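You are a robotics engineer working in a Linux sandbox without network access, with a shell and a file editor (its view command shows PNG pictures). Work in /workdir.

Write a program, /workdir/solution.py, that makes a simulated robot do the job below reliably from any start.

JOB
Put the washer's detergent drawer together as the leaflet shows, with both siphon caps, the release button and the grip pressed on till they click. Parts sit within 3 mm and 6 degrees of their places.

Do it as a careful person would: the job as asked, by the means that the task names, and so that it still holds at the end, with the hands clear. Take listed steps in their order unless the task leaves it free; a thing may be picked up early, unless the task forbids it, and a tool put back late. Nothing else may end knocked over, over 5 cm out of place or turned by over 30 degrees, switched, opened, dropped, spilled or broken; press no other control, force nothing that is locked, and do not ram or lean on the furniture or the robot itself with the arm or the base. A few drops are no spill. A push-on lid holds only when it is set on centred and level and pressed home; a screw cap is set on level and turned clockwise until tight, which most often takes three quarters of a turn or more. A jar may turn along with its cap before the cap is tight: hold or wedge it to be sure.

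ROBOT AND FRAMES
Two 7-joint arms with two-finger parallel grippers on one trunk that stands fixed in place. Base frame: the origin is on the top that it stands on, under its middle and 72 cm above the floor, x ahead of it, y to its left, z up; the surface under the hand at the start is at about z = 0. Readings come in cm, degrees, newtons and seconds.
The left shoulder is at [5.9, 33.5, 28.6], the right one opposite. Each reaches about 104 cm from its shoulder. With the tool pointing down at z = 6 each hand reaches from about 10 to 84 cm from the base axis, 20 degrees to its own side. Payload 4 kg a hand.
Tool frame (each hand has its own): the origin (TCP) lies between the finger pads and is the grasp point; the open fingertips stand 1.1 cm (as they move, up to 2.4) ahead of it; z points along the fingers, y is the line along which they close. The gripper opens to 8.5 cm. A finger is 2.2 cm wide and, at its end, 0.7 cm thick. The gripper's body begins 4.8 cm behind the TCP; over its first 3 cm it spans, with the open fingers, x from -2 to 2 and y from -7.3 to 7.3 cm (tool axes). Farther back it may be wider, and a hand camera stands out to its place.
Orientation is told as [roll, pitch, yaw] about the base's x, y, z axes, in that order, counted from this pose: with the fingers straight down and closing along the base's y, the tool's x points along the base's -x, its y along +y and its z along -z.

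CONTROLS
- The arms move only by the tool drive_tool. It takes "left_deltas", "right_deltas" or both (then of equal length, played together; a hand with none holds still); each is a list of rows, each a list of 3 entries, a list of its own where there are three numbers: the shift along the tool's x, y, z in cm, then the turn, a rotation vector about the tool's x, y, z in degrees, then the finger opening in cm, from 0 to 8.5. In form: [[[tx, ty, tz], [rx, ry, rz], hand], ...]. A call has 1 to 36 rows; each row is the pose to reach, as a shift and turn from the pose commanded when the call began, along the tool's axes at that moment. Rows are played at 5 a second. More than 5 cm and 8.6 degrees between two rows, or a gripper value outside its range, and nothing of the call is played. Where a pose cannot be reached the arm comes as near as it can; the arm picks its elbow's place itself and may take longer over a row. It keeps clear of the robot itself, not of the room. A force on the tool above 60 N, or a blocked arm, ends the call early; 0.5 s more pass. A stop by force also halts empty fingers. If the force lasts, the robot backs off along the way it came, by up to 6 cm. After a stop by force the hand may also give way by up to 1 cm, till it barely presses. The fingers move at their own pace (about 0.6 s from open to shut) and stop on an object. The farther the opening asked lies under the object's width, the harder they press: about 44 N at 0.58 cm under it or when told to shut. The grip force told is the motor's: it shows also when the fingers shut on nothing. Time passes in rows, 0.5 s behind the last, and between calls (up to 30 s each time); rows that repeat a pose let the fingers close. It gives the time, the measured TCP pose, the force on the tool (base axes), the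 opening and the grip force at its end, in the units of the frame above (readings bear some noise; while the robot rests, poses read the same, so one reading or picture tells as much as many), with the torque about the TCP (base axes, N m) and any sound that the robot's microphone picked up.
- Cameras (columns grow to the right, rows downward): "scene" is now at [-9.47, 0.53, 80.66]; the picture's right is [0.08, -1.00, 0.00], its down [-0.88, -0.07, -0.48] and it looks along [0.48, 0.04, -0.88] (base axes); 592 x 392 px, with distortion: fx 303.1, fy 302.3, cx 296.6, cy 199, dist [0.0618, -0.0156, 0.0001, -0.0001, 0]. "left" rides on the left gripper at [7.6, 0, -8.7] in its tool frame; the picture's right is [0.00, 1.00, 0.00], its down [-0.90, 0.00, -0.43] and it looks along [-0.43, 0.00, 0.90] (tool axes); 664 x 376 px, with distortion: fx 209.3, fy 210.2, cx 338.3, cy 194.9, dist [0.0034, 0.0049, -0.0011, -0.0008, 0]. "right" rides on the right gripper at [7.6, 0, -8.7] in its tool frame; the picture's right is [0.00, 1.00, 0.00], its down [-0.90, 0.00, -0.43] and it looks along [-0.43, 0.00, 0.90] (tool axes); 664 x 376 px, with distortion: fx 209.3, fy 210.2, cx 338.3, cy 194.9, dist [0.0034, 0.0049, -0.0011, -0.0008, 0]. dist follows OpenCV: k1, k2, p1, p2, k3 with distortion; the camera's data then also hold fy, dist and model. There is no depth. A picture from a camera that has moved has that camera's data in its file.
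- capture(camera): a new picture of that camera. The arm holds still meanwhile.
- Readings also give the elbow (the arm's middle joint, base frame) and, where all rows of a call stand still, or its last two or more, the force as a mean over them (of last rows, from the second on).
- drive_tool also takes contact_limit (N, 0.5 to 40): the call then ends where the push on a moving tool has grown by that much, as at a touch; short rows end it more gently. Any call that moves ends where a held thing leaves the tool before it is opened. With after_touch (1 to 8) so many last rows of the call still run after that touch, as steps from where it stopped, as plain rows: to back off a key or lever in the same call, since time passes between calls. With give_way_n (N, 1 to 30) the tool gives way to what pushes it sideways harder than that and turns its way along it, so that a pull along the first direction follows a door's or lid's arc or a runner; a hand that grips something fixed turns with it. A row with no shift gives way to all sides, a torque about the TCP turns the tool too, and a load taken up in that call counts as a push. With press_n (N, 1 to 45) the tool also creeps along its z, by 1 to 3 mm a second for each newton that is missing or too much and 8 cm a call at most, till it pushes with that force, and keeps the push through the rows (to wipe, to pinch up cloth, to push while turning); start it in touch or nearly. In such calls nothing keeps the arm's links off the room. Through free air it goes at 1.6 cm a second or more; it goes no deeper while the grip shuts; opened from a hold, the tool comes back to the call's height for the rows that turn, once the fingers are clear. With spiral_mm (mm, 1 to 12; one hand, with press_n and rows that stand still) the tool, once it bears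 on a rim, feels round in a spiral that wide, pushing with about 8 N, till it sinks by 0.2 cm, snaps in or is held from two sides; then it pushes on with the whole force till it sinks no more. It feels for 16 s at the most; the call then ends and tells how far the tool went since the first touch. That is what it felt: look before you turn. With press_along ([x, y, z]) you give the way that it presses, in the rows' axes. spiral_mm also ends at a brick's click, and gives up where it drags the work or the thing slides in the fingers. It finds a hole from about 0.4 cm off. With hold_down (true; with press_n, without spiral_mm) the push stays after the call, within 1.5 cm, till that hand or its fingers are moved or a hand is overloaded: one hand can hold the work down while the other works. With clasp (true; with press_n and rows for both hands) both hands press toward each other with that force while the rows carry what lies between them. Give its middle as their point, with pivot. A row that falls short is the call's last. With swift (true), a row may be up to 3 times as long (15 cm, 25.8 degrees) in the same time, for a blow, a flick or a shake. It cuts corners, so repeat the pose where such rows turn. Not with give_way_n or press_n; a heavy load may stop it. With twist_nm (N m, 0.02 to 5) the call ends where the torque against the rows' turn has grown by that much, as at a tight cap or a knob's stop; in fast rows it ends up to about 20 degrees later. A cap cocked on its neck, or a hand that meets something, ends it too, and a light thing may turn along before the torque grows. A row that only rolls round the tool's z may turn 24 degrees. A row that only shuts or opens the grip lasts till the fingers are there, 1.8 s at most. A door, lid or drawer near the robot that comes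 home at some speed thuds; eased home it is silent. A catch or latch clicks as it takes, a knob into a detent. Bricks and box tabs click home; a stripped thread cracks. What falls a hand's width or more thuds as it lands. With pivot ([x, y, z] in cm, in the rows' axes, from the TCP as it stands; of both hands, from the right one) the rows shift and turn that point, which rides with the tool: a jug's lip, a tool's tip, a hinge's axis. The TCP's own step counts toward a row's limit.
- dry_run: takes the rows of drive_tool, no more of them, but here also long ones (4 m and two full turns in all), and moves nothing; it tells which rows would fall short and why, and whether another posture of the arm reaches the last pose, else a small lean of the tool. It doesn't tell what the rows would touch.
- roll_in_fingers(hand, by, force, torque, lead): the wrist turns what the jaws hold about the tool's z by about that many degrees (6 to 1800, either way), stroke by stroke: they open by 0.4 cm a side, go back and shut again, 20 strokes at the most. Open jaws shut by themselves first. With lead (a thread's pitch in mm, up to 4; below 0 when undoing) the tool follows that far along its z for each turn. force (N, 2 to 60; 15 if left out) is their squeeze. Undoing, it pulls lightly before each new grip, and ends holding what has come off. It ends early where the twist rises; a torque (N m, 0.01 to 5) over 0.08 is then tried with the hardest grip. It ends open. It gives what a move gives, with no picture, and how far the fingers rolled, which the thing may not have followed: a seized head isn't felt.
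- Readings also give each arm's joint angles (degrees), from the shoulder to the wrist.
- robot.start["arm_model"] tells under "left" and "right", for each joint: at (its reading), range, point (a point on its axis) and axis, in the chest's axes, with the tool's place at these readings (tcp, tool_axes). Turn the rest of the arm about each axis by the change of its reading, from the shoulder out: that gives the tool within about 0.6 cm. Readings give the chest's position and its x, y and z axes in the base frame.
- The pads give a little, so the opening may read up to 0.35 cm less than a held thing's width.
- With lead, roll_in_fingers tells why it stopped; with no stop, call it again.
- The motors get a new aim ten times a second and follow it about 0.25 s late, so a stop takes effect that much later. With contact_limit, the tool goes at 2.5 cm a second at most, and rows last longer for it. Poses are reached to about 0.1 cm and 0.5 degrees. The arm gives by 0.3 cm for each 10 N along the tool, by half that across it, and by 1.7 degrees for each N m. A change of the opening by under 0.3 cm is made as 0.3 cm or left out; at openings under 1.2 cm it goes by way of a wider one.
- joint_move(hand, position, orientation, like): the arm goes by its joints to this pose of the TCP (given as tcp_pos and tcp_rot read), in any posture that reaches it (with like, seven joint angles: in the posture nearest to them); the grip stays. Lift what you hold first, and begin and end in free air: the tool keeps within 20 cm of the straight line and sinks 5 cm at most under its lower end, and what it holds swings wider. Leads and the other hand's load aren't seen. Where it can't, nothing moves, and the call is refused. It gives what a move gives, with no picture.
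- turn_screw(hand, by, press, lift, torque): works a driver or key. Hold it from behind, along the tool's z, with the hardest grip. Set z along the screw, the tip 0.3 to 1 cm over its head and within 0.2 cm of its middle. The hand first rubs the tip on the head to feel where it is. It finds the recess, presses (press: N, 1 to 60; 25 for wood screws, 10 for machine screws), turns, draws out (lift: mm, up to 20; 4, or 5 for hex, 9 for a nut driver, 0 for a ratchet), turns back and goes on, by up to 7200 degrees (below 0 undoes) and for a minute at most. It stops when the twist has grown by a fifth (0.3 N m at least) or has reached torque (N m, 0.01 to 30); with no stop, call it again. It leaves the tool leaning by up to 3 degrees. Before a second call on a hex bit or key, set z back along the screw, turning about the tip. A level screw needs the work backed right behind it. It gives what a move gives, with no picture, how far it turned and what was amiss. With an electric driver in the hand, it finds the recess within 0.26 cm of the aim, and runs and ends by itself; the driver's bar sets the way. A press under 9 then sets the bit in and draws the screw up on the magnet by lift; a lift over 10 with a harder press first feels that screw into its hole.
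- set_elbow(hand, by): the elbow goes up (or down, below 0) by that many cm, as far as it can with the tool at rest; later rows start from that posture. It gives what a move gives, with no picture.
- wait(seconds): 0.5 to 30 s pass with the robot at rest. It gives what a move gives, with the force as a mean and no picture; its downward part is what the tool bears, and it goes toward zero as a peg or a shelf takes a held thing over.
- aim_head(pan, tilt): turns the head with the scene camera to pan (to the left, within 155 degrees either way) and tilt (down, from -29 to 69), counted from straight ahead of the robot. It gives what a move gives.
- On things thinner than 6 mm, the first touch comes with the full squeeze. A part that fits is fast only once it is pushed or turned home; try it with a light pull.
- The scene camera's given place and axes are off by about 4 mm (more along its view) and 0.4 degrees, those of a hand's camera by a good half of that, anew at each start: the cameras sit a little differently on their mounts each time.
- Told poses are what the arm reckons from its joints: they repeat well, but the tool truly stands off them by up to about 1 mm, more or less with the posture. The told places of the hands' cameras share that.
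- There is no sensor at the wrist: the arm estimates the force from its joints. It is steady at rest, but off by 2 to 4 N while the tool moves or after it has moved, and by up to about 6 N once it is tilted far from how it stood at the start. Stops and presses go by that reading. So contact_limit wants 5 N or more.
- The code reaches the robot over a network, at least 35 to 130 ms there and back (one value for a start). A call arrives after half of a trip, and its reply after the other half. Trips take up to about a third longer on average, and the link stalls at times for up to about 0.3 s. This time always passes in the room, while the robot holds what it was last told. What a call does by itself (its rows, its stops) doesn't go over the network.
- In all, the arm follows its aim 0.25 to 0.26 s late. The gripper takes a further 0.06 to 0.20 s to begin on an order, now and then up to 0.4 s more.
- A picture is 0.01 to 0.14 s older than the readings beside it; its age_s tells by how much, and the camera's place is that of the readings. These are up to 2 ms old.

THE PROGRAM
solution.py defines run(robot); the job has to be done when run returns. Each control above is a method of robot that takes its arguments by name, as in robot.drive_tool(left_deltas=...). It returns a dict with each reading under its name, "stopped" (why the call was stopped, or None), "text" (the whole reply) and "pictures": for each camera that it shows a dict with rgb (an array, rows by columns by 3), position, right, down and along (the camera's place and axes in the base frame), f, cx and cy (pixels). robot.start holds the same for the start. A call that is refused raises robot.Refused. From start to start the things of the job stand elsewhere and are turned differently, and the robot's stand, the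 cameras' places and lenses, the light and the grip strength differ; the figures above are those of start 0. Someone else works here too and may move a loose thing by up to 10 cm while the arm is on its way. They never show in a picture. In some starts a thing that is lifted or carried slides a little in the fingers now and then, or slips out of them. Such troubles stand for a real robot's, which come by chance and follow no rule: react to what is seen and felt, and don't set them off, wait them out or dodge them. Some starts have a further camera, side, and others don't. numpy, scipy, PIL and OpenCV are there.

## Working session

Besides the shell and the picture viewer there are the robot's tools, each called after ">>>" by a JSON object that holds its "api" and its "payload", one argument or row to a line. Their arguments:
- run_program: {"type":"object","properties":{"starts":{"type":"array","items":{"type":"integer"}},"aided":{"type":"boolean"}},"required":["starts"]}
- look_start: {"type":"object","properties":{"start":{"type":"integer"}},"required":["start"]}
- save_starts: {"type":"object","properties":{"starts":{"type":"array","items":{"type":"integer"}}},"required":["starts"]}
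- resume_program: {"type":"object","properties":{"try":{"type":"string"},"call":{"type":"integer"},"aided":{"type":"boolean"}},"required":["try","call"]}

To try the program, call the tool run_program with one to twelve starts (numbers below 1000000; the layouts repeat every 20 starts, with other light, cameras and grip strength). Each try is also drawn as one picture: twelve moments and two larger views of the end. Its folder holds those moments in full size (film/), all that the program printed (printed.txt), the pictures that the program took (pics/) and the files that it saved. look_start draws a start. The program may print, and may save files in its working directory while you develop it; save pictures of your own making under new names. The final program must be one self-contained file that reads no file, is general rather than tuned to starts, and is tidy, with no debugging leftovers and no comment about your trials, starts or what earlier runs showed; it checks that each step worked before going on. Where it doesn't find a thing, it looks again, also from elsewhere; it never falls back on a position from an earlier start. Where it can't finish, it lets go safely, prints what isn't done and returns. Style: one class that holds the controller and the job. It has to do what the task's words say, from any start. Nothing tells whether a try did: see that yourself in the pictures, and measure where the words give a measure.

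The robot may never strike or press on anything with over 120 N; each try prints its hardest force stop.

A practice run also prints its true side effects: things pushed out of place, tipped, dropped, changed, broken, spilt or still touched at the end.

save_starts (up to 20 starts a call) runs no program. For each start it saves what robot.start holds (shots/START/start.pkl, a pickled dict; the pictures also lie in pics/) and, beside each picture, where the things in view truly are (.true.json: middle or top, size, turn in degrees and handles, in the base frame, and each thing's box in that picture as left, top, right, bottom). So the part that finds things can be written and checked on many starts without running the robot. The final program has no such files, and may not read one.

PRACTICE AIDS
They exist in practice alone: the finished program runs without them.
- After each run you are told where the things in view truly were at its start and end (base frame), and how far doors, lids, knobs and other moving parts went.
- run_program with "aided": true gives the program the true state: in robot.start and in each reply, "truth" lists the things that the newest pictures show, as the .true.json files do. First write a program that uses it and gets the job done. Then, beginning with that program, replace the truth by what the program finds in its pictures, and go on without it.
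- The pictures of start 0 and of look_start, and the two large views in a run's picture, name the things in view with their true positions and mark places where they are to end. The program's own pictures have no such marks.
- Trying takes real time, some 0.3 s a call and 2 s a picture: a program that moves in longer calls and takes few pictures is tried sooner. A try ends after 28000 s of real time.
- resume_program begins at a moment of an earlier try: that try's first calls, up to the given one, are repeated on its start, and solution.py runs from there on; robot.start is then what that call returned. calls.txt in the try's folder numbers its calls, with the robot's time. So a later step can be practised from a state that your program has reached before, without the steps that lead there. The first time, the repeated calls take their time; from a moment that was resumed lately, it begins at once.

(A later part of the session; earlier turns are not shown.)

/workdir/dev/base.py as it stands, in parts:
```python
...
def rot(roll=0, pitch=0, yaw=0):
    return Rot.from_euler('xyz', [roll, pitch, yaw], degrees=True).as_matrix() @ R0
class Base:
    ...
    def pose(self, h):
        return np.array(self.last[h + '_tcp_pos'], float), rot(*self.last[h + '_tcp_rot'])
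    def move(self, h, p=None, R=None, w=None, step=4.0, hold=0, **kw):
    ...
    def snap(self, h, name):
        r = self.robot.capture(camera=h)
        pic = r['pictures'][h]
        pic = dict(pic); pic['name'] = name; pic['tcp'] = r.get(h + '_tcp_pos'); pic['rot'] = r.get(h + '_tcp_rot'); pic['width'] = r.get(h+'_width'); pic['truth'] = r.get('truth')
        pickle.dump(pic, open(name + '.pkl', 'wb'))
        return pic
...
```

>>> {"api": "run_program", "payload": {
  "starts": [20,21,22,23,24,25],
  "aided": true
}}

```text
start 20: the program ran to its end; ended at 226 s after 140 calls; force stops 0; side effects: none; picture: runs/006_start20/film.png
truly, at the start (base frame, cm): softener insert middle [40.7, 30.5, 3.7], turned -90.0 degrees; bleach insert middle [40.7, 13.0, 3.7], turned -90.0 degrees; prewash insert middle [40.7, -16.5, 4.0], turned -90.0 degrees; liquid gate middle [30.5, -14.0, 4.2], turned -90.0 degrees; outlet grid middle [30.5, -20.0, 4.2], turned -90.0 degrees; dispenser front middle [26.3, 33.0, 4.7], turned -90.0 degrees; blue siphon cap middle [41.0, 21.5, 3.3], turned -90.0 degrees; yellow siphon cap middle [41.0, 4.8, 3.3], turned -90.0 degrees; release button middle [21.5, -17.0, 2.5], turned -90.0 degrees; dispenser grip middle [36.5, 40.0, 1.8], turned -90.0 degrees; detergent drawer leaflet middle [57.5, 12.3, 13.3], turned -89.0 degrees; blue sun tee middle [52.6, -38.2, 3.5], its own corners (two of the hem, then the upper outer ends) [[43.5, -35.9, 0.5], [61.7, -34.0, 0.6], [57.6, -37.5, 0.5], [48.8, -39.4, 0.5]], the middle of its top edge [59.1, -41.2, 1.5], 19% lying open; laundry tray middle [52.5, -37.0, 2.5], turned 180.0 degrees; blue work board middle [31.5, 10.0, 1.1], turned -90.0 degrees; dispenser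 body middle [27.0, 14.0, 3.4], turned -90.0 degrees; folded orange tee middle [53.5, 56.5, 4.0], turned -89.0 degrees
truly, at the end (base frame, cm): softener insert middle [30.5, 19.9, 4.1], turned -90.0 degrees; bleach insert middle [30.4, 11.8, 4.1], turned -90.0 degrees; prewash insert middle [23.6, 21.6, 4.4], turned -90.0 degrees; liquid gate middle [23.5, 13.0, 4.6], turned -90.0 degrees; outlet grid middle [23.5, 6.0, 4.6], turned -90.0 degrees; dispenser front middle [27.1, 25.7, 4.9], turned -90.0 degrees; blue siphon cap middle [30.5, 19.9, 5.7], turned -90.0 degrees; yellow siphon cap middle [30.4, 11.8, 5.7], turned -90.0 degrees; release button middle [30.4, 5.5, 5.5], turned -92.0 degrees; dispenser grip middle [27.1, 26.2, 8.6], turned -90.0 degrees; dispenser body middle [27.0, 14.0, 3.4], turned -90.0 degrees; blue work board middle [31.5, 10.0, 1.1], turned -90.0 degrees; detergent drawer leaflet middle [57.5, 12.3, 13.3], turned -89.0 degrees; blue sun tee middle [52.6, -38.2, 3.5], its own corners (two of the hem, then the upper outer ends) [[43.5, -35.9, 0.5], [61.7, -34.0, 0.6], [57.6, -37.5, 0.5], [48.8, -39.4, 0.5]], the middle of its top edge [59.1, -41.2, 1.5], 19% lying open; laundry tray middle [52.5, -37.0, 2.5], turned 180.0 degrees; folded orange tee middle [53.5, 56.5, 4.0], turned -89.0 degrees
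['scene', 'right', 'left']
softener 22.4 miss -0.02 [30.4, 19.9, 4.1] -90.0 0
bleach 41.7 miss 0.07 [30.5, 12.0, 4.1] -90.0 0
prewash 66.9 miss 0.01 [23.6, 21.6, 4.4] -90.0 0
   90.0 ['heard: snap'] snap
blue siphon 93.8 miss 0.16 [30.5, 19.9, 5.7] -90.0 0
   114.9 ['heard: snap'] snap
yellow siphon 118.5 miss 0.04 [30.5, 11.8, 5.7] -90.0 0
gate 139.1 miss 0.10 [23.5, 13.0, 4.6] -90.0 0
grid 159.2 miss 0.02 [23.6, 6.0, 4.6] -90.0 0
   179.4 ['heard: snap'] snap
button 182.6 miss 0.13 [30.4, 5.5, 5.5] -92.0 0
front 203.2 miss -0.01 [27.0, 25.8, 4.9] -90.0 1
   222.8 ['heard: snap'] snap
dispenser grip 226.4 miss 0.16 [27.1, 26.2, 8.6] -90.0 0

start 21: the program ran to its end; ended at 228 s after 140 calls; force stops 0; side effects: none; picture: runs/006_start21/film.png
truly, at the start (base frame, cm): softener insert middle [40.7, 30.5, 3.7], turned -90.0 degrees; bleach insert middle [40.7, 13.0, 3.7], turned -90.0 degrees; prewash insert middle [40.7, -16.5, 4.0], turned -90.0 degrees; liquid gate middle [30.5, -14.0, 4.2], turned -90.0 degrees; outlet grid middle [30.5, -20.0, 4.2], turned -90.0 degrees; dispenser front middle [26.3, 33.0, 4.7], turned -90.0 degrees; blue siphon cap middle [41.0, 21.5, 3.3], turned -90.0 degrees; yellow siphon cap middle [41.0, 4.8, 3.3], turned -90.0 degrees; release button middle [21.5, -17.0, 2.5], turned -90.0 degrees; dispenser grip middle [36.5, 40.0, 1.8], turned -90.0 degrees; detergent drawer leaflet middle [57.4, 13.8, 13.3], turned -90.0 degrees; blue sun tee middle [52.7, -38.1, 3.5], its own corners (two of the hem, then the upper outer ends) [[43.5, -35.9, 0.5], [61.7, -34.0, 0.6], [57.6, -37.5, 0.5], [48.8, -39.3, 0.5]], the middle of its top edge [59.1, -41.1, 1.5], 19% lying open; laundry tray middle [52.5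, -37.0, 2.5], turned -180.0 degrees; dispenser body middle [27.0, 14.0, 3.4], turned -90.0 degrees; blue work board middle [31.5, 10.0, 1.1], turned -90.0 degrees
truly, at the end (base frame, cm): softener insert middle [30.5, 19.8, 4.1], turned -90.0 degrees; bleach insert middle [30.4, 11.8, 4.1], turned -90.0 degrees; prewash insert middle [23.6, 21.6, 4.4], turned -90.0 degrees; liquid gate middle [23.6, 13.0, 4.6], turned -90.0 degrees; outlet grid middle [23.6, 6.0, 4.6], turned -90.0 degrees; dispenser front middle [27.0, 25.7, 4.9], turned -90.0 degrees; blue siphon cap middle [30.5, 19.8, 5.7], turned -90.0 degrees; yellow siphon cap middle [30.4, 11.8, 5.7], turned -90.0 degrees; release button middle [30.4, 5.5, 5.5], turned -90.0 degrees; dispenser grip middle [27.0, 26.3, 8.6], turned -90.0 degrees; dispenser body middle [27.0, 14.0, 3.4], turned -90.0 degrees; blue work board middle [31.5, 10.0, 1.1], turned -90.0 degrees; detergent drawer leaflet middle [57.4, 13.8, 13.3], turned -90.0 degrees; blue sun tee middle [52.7, -38.1, 3.5], its own corners (two of the hem, then the upper outer ends) [[43.5, -35.9, 0.5], [61.7, -34.0, 0.6], [57.6, -37.5, 0.5], [48.8, -39.3, 0.5]], the middle of its top edge [59.1, -41.1, 1.5], 19% lying open; laundry tray middle [52.5, -37.0, 2.5], turned -180.0 degrees; folded orange tee middle [53.5, 56.6, 4.0], turned -89.0 degrees
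['scene', 'right', 'left']
softener 23.3 miss 0.03 [30.5, 19.9, 4.1] -90.0 0
bleach 42.8 miss -0.03 [30.5, 11.9, 4.1] -90.0 0
prewash 68.6 miss -0.02 [23.6, 21.6, 4.4] -90.0 0
   92.0 ['heard: snap'] snap
blue siphon 95.8 miss 0.16 [30.5, 19.9, 5.7] -90.0 0
   115.5 ['heard: snap'] snap
yellow siphon 119.1 miss 0.14 [30.5, 11.8, 5.7] -90.0 0
gate 140.6 miss -0.03 [23.6, 13.0, 4.6] -90.0 0
  ## 155.2 outlet gridH [  0.  -0.   4. -90.   0.] -> [  0.   -0.1   4.7 -90.    0. ] w 0.4 tcp [23.61, 5.97, 13.81]
grid 161.5 miss 0.69 [23.7, 6.0, 4.6] -90.0 0
   182.0 ['heard: snap'] snap
button 185.1 miss 0.15 [30.4, 5.5, 5.5] -90.0 0
front 204.7 miss 4.85 [27.0, 25.8, 4.9] -90.0 1
   224.3 ['heard: snap'] snap
dispenser grip 227.7 miss 0.14 [27.0, 26.3, 8.6] -90.0 1

start 22: the program ran to its end; ended at 232 s after 139 calls; force stops 0; side effects: none; picture: runs/006_start22/film.png
truly, at the start (base frame, cm): softener insert middle [40.7, 30.5, 3.7], turned -90.0 degrees; bleach insert middle [40.7, 13.0, 3.7], turned -90.0 degrees; prewash insert middle [40.7, -16.5, 4.0], turned -90.0 degrees; liquid gate middle [30.5, -14.0, 4.2], turned -90.0 degrees; outlet grid middle [30.5, -20.0, 4.2], turned -90.0 degrees; dispenser front middle [26.3, 33.0, 4.7], turned -90.0 degrees; blue siphon cap middle [41.0, 21.5, 3.3], turned -90.0 degrees; yellow siphon cap middle [41.0, 4.8, 3.3], turned -90.0 degrees; release button middle [21.5, -17.0, 2.5], turned -90.0 degrees; dispenser grip middle [36.5, 40.0, 1.8], turned -90.0 degrees; detergent drawer leaflet middle [57.8, 6.8, 13.3], turned -90.0 degrees; blue sun tee middle [52.6, -38.2, 3.5], its own corners (two of the hem, then the upper outer ends) [[43.5, -35.9, 0.5], [61.7, -34.0, 0.6], [57.6, -37.5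, 0.5], [48.8, -39.4, 0.5]], the middle of its top edge [59.1, -41.2, 1.5], 19% lying open; blue work board middle [31.5, 10.0, 1.1], turned -90.0 degrees; laundry tray middle [52.5, -37.0, 2.5], turned 180.0 degrees; dispenser body middle [27.0, 14.0, 3.4], turned -90.0 degrees; folded orange tee middle [53.5, 56.5, 4.0], turned -89.0 degrees
truly, at the end (base frame, cm): softener insert middle [30.5, 19.9, 4.1], turned -90.0 degrees; bleach insert middle [30.5, 11.9, 4.1], turned -90.0 degrees; prewash insert middle [23.6, 21.7, 4.4], turned -90.0 degrees; liquid gate middle [23.5, 13.0, 4.6], turned -90.0 degrees; outlet grid middle [23.5, 6.0, 4.6], turned -90.0 degrees; dispenser front middle [27.0, 25.7, 4.9], turned -90.0 degrees; blue siphon cap middle [30.5, 19.9, 5.7], turned -90.0 degrees; yellow siphon cap middle [30.5, 11.9, 5.7], turned -90.0 degrees; release button middle [30.4, 5.5, 5.5], turned -91.0 degrees; dispenser grip middle [36.5, 40.0, 1.8], turned -90.0 degrees; dispenser body middle [27.0, 14.0, 3.4], turned -90.0 degrees; blue work board middle [31.5, 10.0, 1.1], turned -90.0 degrees; detergent drawer leaflet middle [57.8, 6.8, 13.3], turned -90.0 degrees; blue sun tee middle [52.6, -38.2, 3.5], its own corners (two of the hem, then the upper outer ends) [[43.5, -35.9, 0.5], [61.7, -34.0, 0.6], [57.6, -37.5, 0.5], [48.8, -39.4, 0.5]], the middle of its top edge [59.1, -41.2, 1.5], 19% lying open; laundry tray middle [52.5, -37.0, 2.5], turned 180.0 degrees; folded orange tee middle [53.5, 56.5, 4.0], turned -89.0 degrees
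['scene', 'right', 'left']
softener 22.2 miss -0.04 [30.5, 19.9, 4.1] -90.0 0
bleach 41.5 miss 0.03 [30.5, 11.9, 4.1] -90.0 0
prewash 66.3 miss -0.05 [23.6, 21.7, 4.4] -90.0 0
   88.9 ['heard: snap'] snap
blue siphon 92.7 miss 0.15 [30.5, 19.9, 5.7] -90.0 0
   113.7 ['heard: snap'] snap
yellow siphon 117.3 miss 0.14 [30.5, 11.9, 5.7] -90.0 0
gate 140.5 miss -0.01 [23.5, 13.0, 4.6] -90.0 0
grid 162.4 miss -0.02 [23.5, 6.0, 4.6] -90.0 0
   184.2 ['heard: snap'] snap
button 188.0 miss 0.14 [30.4, 5.5, 5.5] -91.0 0
front 211.2 miss 0.12 [27.0, 25.7, 4.9] -90.0 0
  !! 220.3 stopped in row 4 (left hand): the arm was blocked (upper arm on something outside); the commanded pose is now the measured one [36.66, 40.14, 5.62] [22.7, 62.19, 53.82]
  ## 224.7 dispenser gripH [ -0.    0.    3.8 -89.8   0. ] -> [  0.    0.   10.9 -90.4   0. ] w 0.0 tcp [36.49, 39.99, 12.66]
  ## 226.5 dispenser gripH [  0.    0.   10.9 -90.4   0. ] -> [ -9.6  13.6  10.9 -89.9   0. ] w 0.0 tcp [26.86, 26.35, 12.64]
  ## 227.5 dispenser gripH [ -9.6  13.6  10.9 -89.9   0. ] -> [ -9.4  13.8  10.  -89.9   0. ] w 0.0 tcp [27.08, 26.24, 11.84]
  ## 228.7 dispenser gripH [ -9.4  13.8  10.  -89.9   0. ] -> [ -9.4  13.8   9.3 -89.9   0. ] w 0.0 tcp [27.04, 26.24, 11.09]
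dispenser grip 231.5 miss 0.67 [36.5, 40.0, 1.8] -90.0 0

start 23: the program ran to its end; ended at 224 s after 138 calls; force stops 0; side effects: none; picture: runs/006_start23/film.png
truly, at the start (base frame, cm): softener insert middle [40.7, 30.5, 3.7], turned -90.0 degrees; bleach insert middle [40.7, 13.0, 3.7], turned -90.0 degrees; prewash insert middle [40.7, -16.5, 4.0], turned -90.0 degrees; liquid gate middle [30.5, -14.0, 4.2], turned -90.0 degrees; outlet grid middle [30.5, -20.0, 4.2], turned -90.0 degrees; dispenser front middle [26.3, 33.0, 4.7], turned -90.0 degrees; blue siphon cap middle [41.0, 21.5, 3.3], turned -90.0 degrees; yellow siphon cap middle [41.0, 4.8, 3.3], turned -90.0 degrees; release button middle [21.5, -17.0, 2.5], turned -90.0 degrees; dispenser grip middle [36.5, 40.0, 1.8], turned -90.0 degrees; detergent drawer leaflet middle [57.6, 17.1, 13.3], turned -91.0 degrees; blue sun tee middle [52.7, -38.1, 3.5], its own corners (two of the hem, then the upper outer ends) [[43.5, -35.9, 0.5], [61.7, -34.0, 0.6], [57.6, -37.5, 0.5], [48.8, -39.3, 0.5]], the middle of its top edge [59.1, -41.1, 1.5], 19% lying open; laundry tray middle [52.5, -37.0, 2.5], turned -180.0 degrees; dispenser body middle [27.0, 14.0, 3.4], turned -90.0 degrees; blue work board middle [31.5, 10.0, 1.1], turned -90.0 degrees; folded orange tee middle [53.5, 56.6, 4.0], turned -89.0 degrees
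truly, at the end (base frame, cm): softener insert middle [30.4, 19.9, 4.1], turned -90.0 degrees; bleach insert middle [30.4, 11.9, 4.1], turned -90.0 degrees; prewash insert middle [23.6, 21.7, 4.4], turned -90.0 degrees; liquid gate middle [23.6, 13.0, 4.6], turned -90.0 degrees; outlet grid middle [23.6, 6.1, 4.6], turned -90.0 degrees; dispenser front middle [27.0, 25.8, 4.9], turned -90.0 degrees; blue siphon cap middle [30.4, 19.9, 5.8], turned -85.0 degrees; yellow siphon cap middle [38.5, 7.8, 2.1], turned -113.0 degrees; release button middle [30.4, 5.5, 5.5], turned -91.0 degrees; dispenser grip middle [27.0, 26.3, 8.6], turned -90.0 degrees; dispenser body middle [27.0, 14.0, 3.4], turned -90.0 degrees; blue work board middle [31.5, 10.0, 1.1], turned -90.0 degrees; detergent drawer leaflet middle [57.6, 17.1, 13.3], turned -91.0 degrees; blue sun tee middle [52.7, -38.1, 3.5], its own corners (two of the hem, then the upper outer ends) [[43.5, -35.9, 0.5], [61.7, -34.0, 0.6], [57.6, -37.5, 0.5], [48.8, -39.3, 0.5]], the middle of its top edge [59.1, -41.1, 1.5], 19% lying open; laundry tray middle [52.5, -37.0, 2.5], turned -180.0 degrees; folded orange tee middle [53.5, 56.6, 4.0], turned -89.0 degrees
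['scene', 'right', 'left']
softener 23.2 miss 0.01 [30.4, 19.9, 4.1] -90.0 0
bleach 43.4 miss -0.05 [30.4, 11.9, 4.1] -90.0 0
prewash 69.1 miss -0.02 [23.6, 21.6, 4.4] -90.0 0
blue siphon 92.2 miss 3.49 [30.4, 19.9, 5.8] -85.0 0
  ## 105.6 yellow siphon capH [  0.1  -0.    3.4 -89.6   1. ] -> [ -0.4  -0.    3.4 -81.1   0. ] w 2.75 tcp [30.45, 11.82, 15.51]
yellow siphon 111.2 miss 3.66 [38.5, 7.8, 2.1] -114.0 84
  ## 125.5 liquid gateH [  0.    0.    4.  -89.8   0. ] -> [  0.1  -0.    4.3 -90.2   0. ] w 0.4 tcp [23.55, 13.01, 16.96]
gate 132.7 miss 0.31 [23.6, 13.0, 4.6] -90.0 0
grid 153.6 miss 0.05 [23.6, 6.0, 4.6] -90.0 0
   174.4 ['heard: snap'] snap
button 177.8 miss 0.10 [30.4, 5.5, 5.5] -91.0 0
front 199.0 miss 0.07 [26.9, 25.8, 4.9] -90.0 1
  !! 211.7 stopped in row 2 (left hand): the arm was blocked; the commanded pose is now the measured one [36.52, 39.56, 4.21] [23.91, 63.31, 51.68]
   220.4 ['heard: snap'] snap
dispenser grip 224.1 miss 0.23 [27.0, 26.3, 8.6] -90.0 0

start 24: the program ran to its end; ended at 224 s after 137 calls; force stops 0; side effects: none; picture: runs/006_start24/film.png
truly, at the start (base frame, cm): softener insert middle [40.7, 30.5, 3.7], turned -90.0 degrees; bleach insert middle [40.7, 13.0, 3.7], turned -90.0 degrees; prewash insert middle [40.7, -16.5, 4.0], turned -90.0 degrees; liquid gate middle [30.5, -14.0, 4.2], turned -90.0 degrees; outlet grid middle [30.5, -20.0, 4.2], turned -90.0 degrees; dispenser front middle [26.3, 33.0, 4.7], turned -90.0 degrees; blue siphon cap middle [41.0, 21.5, 3.3], turned -90.0 degrees; yellow siphon cap middle [41.0, 4.8, 3.3], turned -90.0 degrees; release button middle [21.5, -17.0, 2.5], turned -90.0 degrees; dispenser grip middle [36.5, 40.0, 1.8], turned -90.0 degrees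; detergent drawer leaflet middle [57.5, 5.4, 13.3], turned -90.0 degrees; dispenser body middle [27.0, 14.0, 3.4], turned -90.0 degrees; blue work board middle [31.5, 10.0, 1.1], turned -90.0 degrees; blue sun tee middle [52.7, -38.1, 3.5], its own corners (two of the hem, then the upper outer ends) [[43.5, -35.9, 0.5], [61.7, -34.0, 0.6], [57.6, -37.5, 0.5], [48.8, -39.3, 0.5]], the middle of its top edge [59.1, -41.1, 1.5], 19% lying open; laundry tray middle [52.5, -37.0, 2.5], turned -180.0 degrees
truly, at the end (base frame, cm): softener insert middle [30.4, 19.9, 4.1], turned -90.0 degrees; bleach insert middle [30.5, 11.9, 4.1], turned -90.0 degrees; prewash insert middle [23.6, 21.5, 4.4], turned -90.0 degrees; liquid gate middle [23.6, 13.0, 4.6], turned -90.0 degrees; outlet grid middle [23.7, 6.0, 4.6], turned -90.0 degrees; dispenser front middle [26.9, 25.8, 4.9], turned -90.0 degrees; blue siphon cap middle [30.4, 19.9, 5.8], turned -87.0 degrees; yellow siphon cap middle [30.5, 11.9, 5.7], turned -90.0 degrees; release button middle [32.2, 5.8, 6.3], turned -91.0 degrees; dispenser grip middle [36.5, 40.0, 1.8], turned -90.0 degrees; dispenser body middle [27.0, 14.0, 3.4], turned -90.0 degrees; blue work board middle [31.5, 10.0, 1.1], turned -90.0 degrees; detergent drawer leaflet middle [57.5, 5.4, 13.3], turned -90.0 degrees; blue sun tee middle [52.7, -38.1, 3.5], its own corners (two of the hem, then the upper outer ends) [[43.5, -35.9, 0.5], [61.7, -34.0, 0.6], [57.6, -37.5, 0.5], [48.8, -39.3, 0.5]], the middle of its top edge [59.1, -41.1, 1.5], 19% lying open; laundry tray middle [52.5, -37.0, 2.5], turned -180.0 degrees; folded orange tee middle [53.5, 56.6, 4.0], turned -89.0 degrees
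['scene', 'right', 'left']
softener 22.4 miss 0.05 [30.4, 20.0, 4.1] -90.0 0
bleach 42.5 miss 0.08 [30.5, 11.9, 4.1] -90.0 0
prewash 69.0 miss 0.01 [23.6, 21.6, 4.4] -90.0 0
blue siphon 90.8 miss 3.52 [30.3, 19.9, 5.8] -88.0 0
   112.2 ['heard: snap'] snap
yellow siphon 116.0 miss 0.18 [30.5, 11.9, 5.7] -90.0 0
gate 138.2 miss 0.06 [23.6, 13.0, 4.6] -90.0 0
grid 159.8 miss -0.05 [23.7, 6.0, 4.6] -90.0 0
  ## 167.3 release button [ 21.5 -17.    2.5 -90.    0. ] -> [ 21.7 -17.2   2.6 -89.   12. ] w 4.02 tcp [20.5, -17.93, 5.58]
  ## 169.1 release button [ 21.7 -17.2   2.6 -89.   12. ] -> [ 21.7 -17.3   2.7 -89.   15. ] w 2.85 tcp [20.48, -17.49, 5.64]
  ## 171.0 release buttonH [ -1.3   0.2   2.9 -90.6  15. ] -> [ -1.2   0.2   3.1 -94.   16. ] w 2.73 tcp [21.48, -17.45, 7.23]
button 179.8 miss 1.67 [32.2, 5.8, 6.3] -92.0 45
front 204.2 miss 0.00 [26.9, 25.8, 4.9] -90.0 1
  !! 212.2 stopped in row 4 (left hand): the arm was blocked (upper arm on something outside); the commanded pose is now the measured one [36.68, 40.55, 5.38] [22.68, 62.1, 53.89]
  ## 215.7 dispenser gripH [  0.2  -0.6   3.6 -90.3   0. ] -> [ -0.    0.    3.8 -89.8   0. ] w 0.0 tcp [36.49, 39.99, 5.62]
  ## 216.9 dispenser gripH [ -0.    0.    3.8 -89.8   0. ] -> [  0.1  -0.   10.9 -89.9   0. ] w 0.0 tcp [36.54, 40.03, 12.66]
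  ## 218.6 dispenser gripH [  0.1  -0.   10.9 -89.9   0. ] -> [ -9.6  13.6  10.9 -90.4   0. ] w 0.0 tcp [27.01, 26.22, 12.52]
  ## 219.6 dispenser gripH [ -9.6  13.6  10.9 -90.4   0. ] -> [ -9.4  13.9  10.1 -89.8   0. ] w 0.0 tcp [27.01, 26.2, 11.89]
  ## 220.9 dispenser gripH [ -9.4  13.9  10.1 -89.8   0. ] -> [ -9.4  13.8   9.2 -89.9   0. ] w 0.0 tcp [27.05, 26.23, 11.04]
dispenser grip 223.8 miss 0.62 [36.5, 40.0, 1.8] -90.0 0

start 25: the program ran to its end; ended at 227 s after 140 calls; force stops 0; side effects: none; picture: runs/006_start25/film.png
truly, at the start (base frame, cm): softener insert middle [40.7, 30.5, 3.7], turned -90.0 degrees; bleach insert middle [40.7, 13.0, 3.7], turned -90.0 degrees; prewash insert middle [40.7, -16.5, 4.0], turned -90.0 degrees; liquid gate middle [30.5, -14.0, 4.2], turned -90.0 degrees; outlet grid middle [30.5, -20.0, 4.2], turned -90.0 degrees; dispenser front middle [26.3, 33.0, 4.7], turned -90.0 degrees; blue siphon cap middle [41.0, 21.5, 3.3], turned -90.0 degrees; yellow siphon cap middle [41.0, 4.8, 3.3], turned -90.0 degrees; release button middle [21.5, -17.0, 2.5], turned -90.0 degrees; dispenser grip middle [36.5, 40.0, 1.8], turned -90.0 degrees; detergent drawer leaflet middle [58.2, 10.9, 13.3], turned -91.0 degrees; blue sun tee middle [52.7, -38.1, 3.5], its own corners (two of the hem, then the upper outer ends) [[43.5, -35.9, 0.5], [61.7, -34.0, 0.6], [57.6, -37.5, 0.5], [48.8, -39.3, 0.5]], the middle of its top edge [59.1, -41.1, 1.5], 19% lying open; dispenser body middle [27.0, 14.0, 3.4], turned -90.0 degrees; laundry tray middle [52.5, -37.0, 2.5], turned -180.0 degrees; blue work board middle [31.5, 10.0, 1.1], turned -90.0 degrees
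truly, at the end (base frame, cm): softener insert middle [30.5, 19.8, 4.1], turned -90.0 degrees; bleach insert middle [30.4, 11.8, 4.1], turned -90.0 degrees; prewash insert middle [23.5, 21.6, 4.4], turned -90.0 degrees; liquid gate middle [23.6, 13.0, 4.6], turned -90.0 degrees; outlet grid middle [23.5, 6.0, 4.6], turned -90.0 degrees; dispenser front middle [27.0, 25.7, 4.9], turned -90.0 degrees; blue siphon cap middle [30.5, 19.8, 5.7], turned -90.0 degrees; yellow siphon cap middle [30.4, 11.8, 5.7], turned -90.0 degrees; release button middle [30.4, 5.5, 5.5], turned -95.0 degrees; dispenser grip middle [27.0, 26.3, 8.5], turned -90.0 degrees; dispenser body middle [27.0, 14.0, 3.4], turned -90.0 degrees; blue work board middle [31.5, 10.0, 1.1], turned -90.0 degrees; detergent drawer leaflet middle [58.2, 10.9, 13.3], turned -91.0 degrees; blue sun tee middle [52.7, -38.1, 3.5], its own corners (two of the hem, then the upper outer ends) [[43.5, -35.9, 0.5], [61.7, -34.0, 0.6], [57.6, -37.5, 0.5], [48.8, -39.3, 0.5]], the middle of its top edge [59.1, -41.1, 1.5], 19% lying open; laundry tray middle [52.5, -37.0, 2.5], turned -180.0 degrees; folded orange tee middle [53.5, 56.6, 4.0], turned -89.0 degrees
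['scene', 'right', 'left']
softener 22.2 miss 0.01 [30.5, 19.9, 4.1] -90.0 0
bleach 41.6 miss 0.04 [30.3, 12.0, 4.1] -90.0 0
  ## 59.4 prewash insertH [ 0.1 -0.1  2.7  0.   0. ] -> [ 0.1 -0.   3.6  0.2  0. ] w 0.6 tcp [23.83, 21.52, 16.07]
prewash 66.8 miss 0.82 [23.5, 21.6, 4.4] -90.0 0
   88.9 ['heard: snap'] snap
blue siphon 92.5 miss 0.18 [30.5, 19.9, 5.7] -90.0 0
   111.7 ['heard: snap'] snap
yellow siphon 115.3 miss 0.20 [30.5, 11.9, 5.7] -90.0 0
gate 136.0 miss 0.04 [23.7, 13.0, 4.6] -90.0 0
grid 157.7 miss -0.02 [23.6, 6.0, 4.6] -90.0 0
  ## 172.2 release buttonH [  0.2  -0.1   2.8 -90.7   0. ] -> [  0.2   0.    2.9 -95.2   0. ] w 2.73 tcp [30.36, 5.48, 14.32]
   178.3 ['heard: snap'] snap
button 182.6 miss 0.32 [30.4, 5.5, 5.5] -95.0 0
  !! 185.4 stopped in row 6 (right hand): the arm was blocked (upper arm on something outside); the commanded pose is now the measured one [32.88, -14.08, 21.86] [27.79, -43.8, 62.9]
front 203.7 miss -0.01 [26.9, 25.8, 4.9] -90.0 1
   223.1 ['heard: snap'] snap
dispenser grip 226.5 miss 0.37 [27.0, 26.3, 8.5] -90.0 1
```

```bash
cd /workdir; cat > dev/e5.py <<'EOF'
def run(robot):
    b = Base(robot)
    for i, (pan, tilt) in enumerate([(-70, 15), (0, 10), (70, 15), (-70, 55), (150, 30), (70, 55)]):
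        robot.aim_head(pan=pan, tilt=tilt)
        b.snap('scene', 'room%d' % i)
    robot.aim_head(pan=0, tilt=60)
    def go(h, p, R):
        b.cmd[h] = b.pose(h)
        t = b.last['time_s']
        r = b.move(h, p, R)
        print(h, p, 'dt %.1f' % (r['time_s'] - t), 'err', (b.pose(h)[0] - p).round(2), r[h + '_joint angles'], r[h + '_elbow'], r['stopped'] or '')
    def elbow(h, by):
        r = robot.set_elbow(hand=h, by=by); b.last = r
        print('elbow', h, by, r[h + '_joint angles'], r[h + '_elbow'], r[h + '_tcp_pos'], r['stopped'] or '')
    go('right', [38, -36, 30], rot(0, 0, -45))
    go('left', [40.7, 30.5, 14], rot())
    go('left', [30, 20, 14], rot())
    go('left', [30, 0, 14], rot())
    go('left', [21.5, -17, 10], rot())
    go('left', [30.5, -20, 12], rot())
    go('left', [40.7, -16.5, 12], rot(0, 0, 90))
    go('left', [23.6, 21.6, 13], rot(0, 0, 90))
    go('left', [30, 25, 16], rot())
    go('left', [26.3, 33.5, 13], rot(0, 15, 0))
    go('left', [27, 26, 14], rot(0, 15, 0))
    go('left', [36.5, 40, 13], rot())
    go('left', [36.5, 40, 7], rot())
    go('left', [36.5, 40, 14], rot())
    go('left', [27, 26, 14], rot())
    elbow('left', 10)
    go('left', [36.5, 40, 14], rot())
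    elbow('left', 10)
    go('left', [30, 20, 16], rot())
    go('right', [34, -15, 22], rot(0, 0, -135))
    go('right', [34, -10, 20], rot(0, 0, -225))
    go('right', [31, 0, 16], rot(0, -20, -270))
    b.snap('right', 'obs1')
    go('right', [34, -10, 20], rot(0, 0, -225))
    go('right', [38, -36, 30], rot(0, 0, -180))
EOF
cat dev/base.py dev/e5.py > solution.py
```

```text
(no output)
```

>>> {"api": "run_program", "payload": {
  "starts": [25]
}}

```text
start 25: the program ran to its end; ended at 62 s after 38 calls; force stops 0; side effects: none; picture: runs/007_start25/film.png
truly, at the start (base frame, cm): softener insert middle [40.7, 30.5, 3.7], turned -90.0 degrees; bleach insert middle [40.7, 13.0, 3.7], turned -90.0 degrees; prewash insert middle [40.7, -16.5, 4.0], turned -90.0 degrees; liquid gate middle [30.5, -14.0, 4.2], turned -90.0 degrees; outlet grid middle [30.5, -20.0, 4.2], turned -90.0 degrees; dispenser front middle [26.3, 33.0, 4.7], turned -90.0 degrees; blue siphon cap middle [41.0, 21.5, 3.3], turned -90.0 degrees; yellow siphon cap middle [41.0, 4.8, 3.3], turned -90.0 degrees; release button middle [21.5, -17.0, 2.5], turned -90.0 degrees; dispenser grip middle [36.5, 40.0, 1.8], turned -90.0 degrees; detergent drawer leaflet middle [58.2, 10.9, 13.3], turned -91.0 degrees; blue sun tee middle [52.7, -38.1, 3.5], its own corners (two of the hem, then the upper outer ends) [[43.5, -35.9, 0.5], [61.7, -34.0, 0.6], [57.6, -37.5, 0.5], [48.8, -39.3, 0.5]], the middle of its top edge [59.1, -41.1, 1.5], 19% lying open; dispenser body middle [27.0, 14.0, 3.4], turned -90.0 degrees; laundry tray middle [52.5, -37.0, 2.5], turned -180.0 degrees; blue work board middle [31.5, 10.0, 1.1], turned -90.0 degrees
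truly, at the end (base frame, cm): softener insert middle [40.7, 30.5, 3.7], turned -90.0 degrees; bleach insert middle [40.7, 13.0, 3.7], turned -90.0 degrees; prewash insert middle [40.7, -16.5, 4.0], turned -90.0 degrees; liquid gate middle [30.5, -14.0, 4.2], turned -90.0 degrees; outlet grid middle [30.5, -20.0, 4.2], turned -90.0 degrees; dispenser front middle [26.3, 33.0, 4.7], turned -90.0 degrees; blue siphon cap middle [41.0, 21.5, 3.3], turned -90.0 degrees; yellow siphon cap middle [41.0, 4.8, 3.3], turned -90.0 degrees; release button middle [21.5, -17.0, 2.5], turned -90.0 degrees; dispenser grip middle [36.5, 40.0, 1.8], turned -90.0 degrees; dispenser body middle [27.0, 14.0, 3.4], turned -90.0 degrees; blue work board middle [31.5, 10.0, 1.1], turned -90.0 degrees; detergent drawer leaflet middle [58.2, 10.9, 13.3], turned -91.0 degrees; blue sun tee middle [52.7, -38.1, 3.5], its own corners (two of the hem, then the upper outer ends) [[43.5, -35.9, 0.5], [61.7, -34.0, 0.6], [57.6, -37.5, 0.5], [48.8, -39.3, 0.5]], the middle of its top edge [59.1, -41.1, 1.5], 19% lying open; laundry tray middle [52.5, -37.0, 2.5], turned -180.0 degrees; folded orange tee middle [53.5, 56.6, 4.0], turned -89.0 degrees
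.9, 22.2, -61.8, 130.2, 29.6, 42.9, 118.2] [20.0, 39.29, 67.79] 
left [30, 0, 14] dt 2.0 err [-0.05 -0.13 -0.1 ] [19.8, 35.8, -51.2, 106.8, 34.3, 54.3, 93.4] [29.1, 25.49, 63.0] 
left [21.5, -17, 10] dt 1.7 err [0.01 0.05 0.11] [48.3, 49.3, -44.2, 86.0, 37.4, 60.1, 78.3] [27.6, 9.9, 56.38] 
left [30.5, -20, 12] dt 1.1 err [ 0.07 -0.03 -0.07] [44.9, 54.6, -44.0, 69.4, 36.8, 70.1, 91.2] [30.61, 9.54, 53.29] 
left [40.7, -16.5, 12] dt 3.0 err [ 0.05 -0.05  0.1 ] [44.1, 51.3, -23.4, 65.3, 19.8, 66.6, 22.8] [29.9, 10.72, 55.09] 
left [23.6, 21.6, 13] dt 3.0 err [0.13 0.13 0.21] [3.5, 7.0, -31.1, 140.9, 6.6, 33.3, 50.3] [10.83, 33.29, 70.4] 
left [30, 25, 16] dt 2.9 err [ 0.11 -0.04 -0.03] [-19.7, 9.7, -42.2, 130.9, 9.5, 42.5, 151.0] [12.0, 35.88, 70.11] 
left [26.3, 33.5, 13] dt 1.2 err [-0.15  0.02  0.03] [-32.3, 19.4, -38.6, 130.8, 14.0, 49.6, 163.2] [17.12, 40.89, 68.4] 
left [27, 26, 14] dt 1.1 err [ 0.06 -0.03 -0.02] [-19.7, 20.8, -41.8, 127.0, 10.8, 51.9, 150.1] [19.5, 38.51, 68.11] 
left [36.5, 40, 13] dt 1.7 err [ 0.04  0.05 -0.08] [-48.7, 23.8, -45.5, 124.3, 25.3, 41.5, 166.5] [16.4, 45.9, 67.29] 
left [36.5, 40, 7] dt 1.2 err [ 0.   -0.07 -0.02] [-41.3, 31.6, -37.7, 128.5, 37.4, 31.3, 154.9] [21.9, 47.91, 64.58] 
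left [36.5, 40, 14] dt 0.9 err [-0.01 -0.03  0.11] [-53.7, 24.2, -53.0, 123.7, 28.3, 44.7, 162.0] [15.31, 46.99, 67.2] 
left [27, 26, 14] dt 1.7 err [-0.01  0.03 -0.02] [-36.4, 12.6, -61.7, 137.9, 18.5, 37.3, 140.5] [12.4, 38.8, 69.79] 
elbow left 10 [-20.5, 8.2, -42.0, 138.2, 9.2, 35.9, 151.4] [11.0, 35.61, 70.3] [27.01, 26.02, 13.97] 
left [36.5, 40, 14] dt 2.3 err [-0.02 -0.07 -0.07] [-47.0, 21.0, -42.7, 124.0, 21.1, 42.1, 170.4] [15.49, 44.2, 68.0] 
elbow left 10 [-47.1, 21.0, -42.7, 124.0, 21.1, 42.1, 170.4] [15.49, 44.2, 68.0] [36.48, 39.94, 13.94] 
left [30, 20, 16] dt 2.5 err [0.08 0.1  0.  ] [-17.5, 15.3, -53.3, 127.7, 17.0, 44.5, 132.8] [15.9, 36.89, 69.29] 
right [34, -15, 22] dt 3.1 err [-0.01 -0.03 -0.09] [14.4, 11.0, -21.6, 112.8, 5.2, 57.4, 6.4] [13.72, -31.6, 69.9] 
right [34, -10, 20] dt 3.0 err [ 0.    0.05 -0.02] [32.8, 15.0, -7.8, 110.8, 2.3, 54.2, -86.6] [15.4, -27.58, 69.18] 
right [31, 0, 16] dt 1.9 err [ 0.02  0.02 -0.02] [35.2, 18.1, -8.1, 120.6, -24.5, 30.1, -112.5] [16.91, -25.91, 68.6] 
right [34, -10, 20] dt 2.2 err [-0.02 -0.09  0.02] [33.4, 14.8, -7.0, 111.0, 2.3, 54.2, -86.6] [15.21, -27.6, 69.31] 
right [38, -36, 30] dt 2.2 err [-0.05 -0.09  0.1 ] [-14.6, 3.2, -9.1, 104.5, 0.3, 72.3, 5.5] [8.1, -34.12, 70.6]
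```

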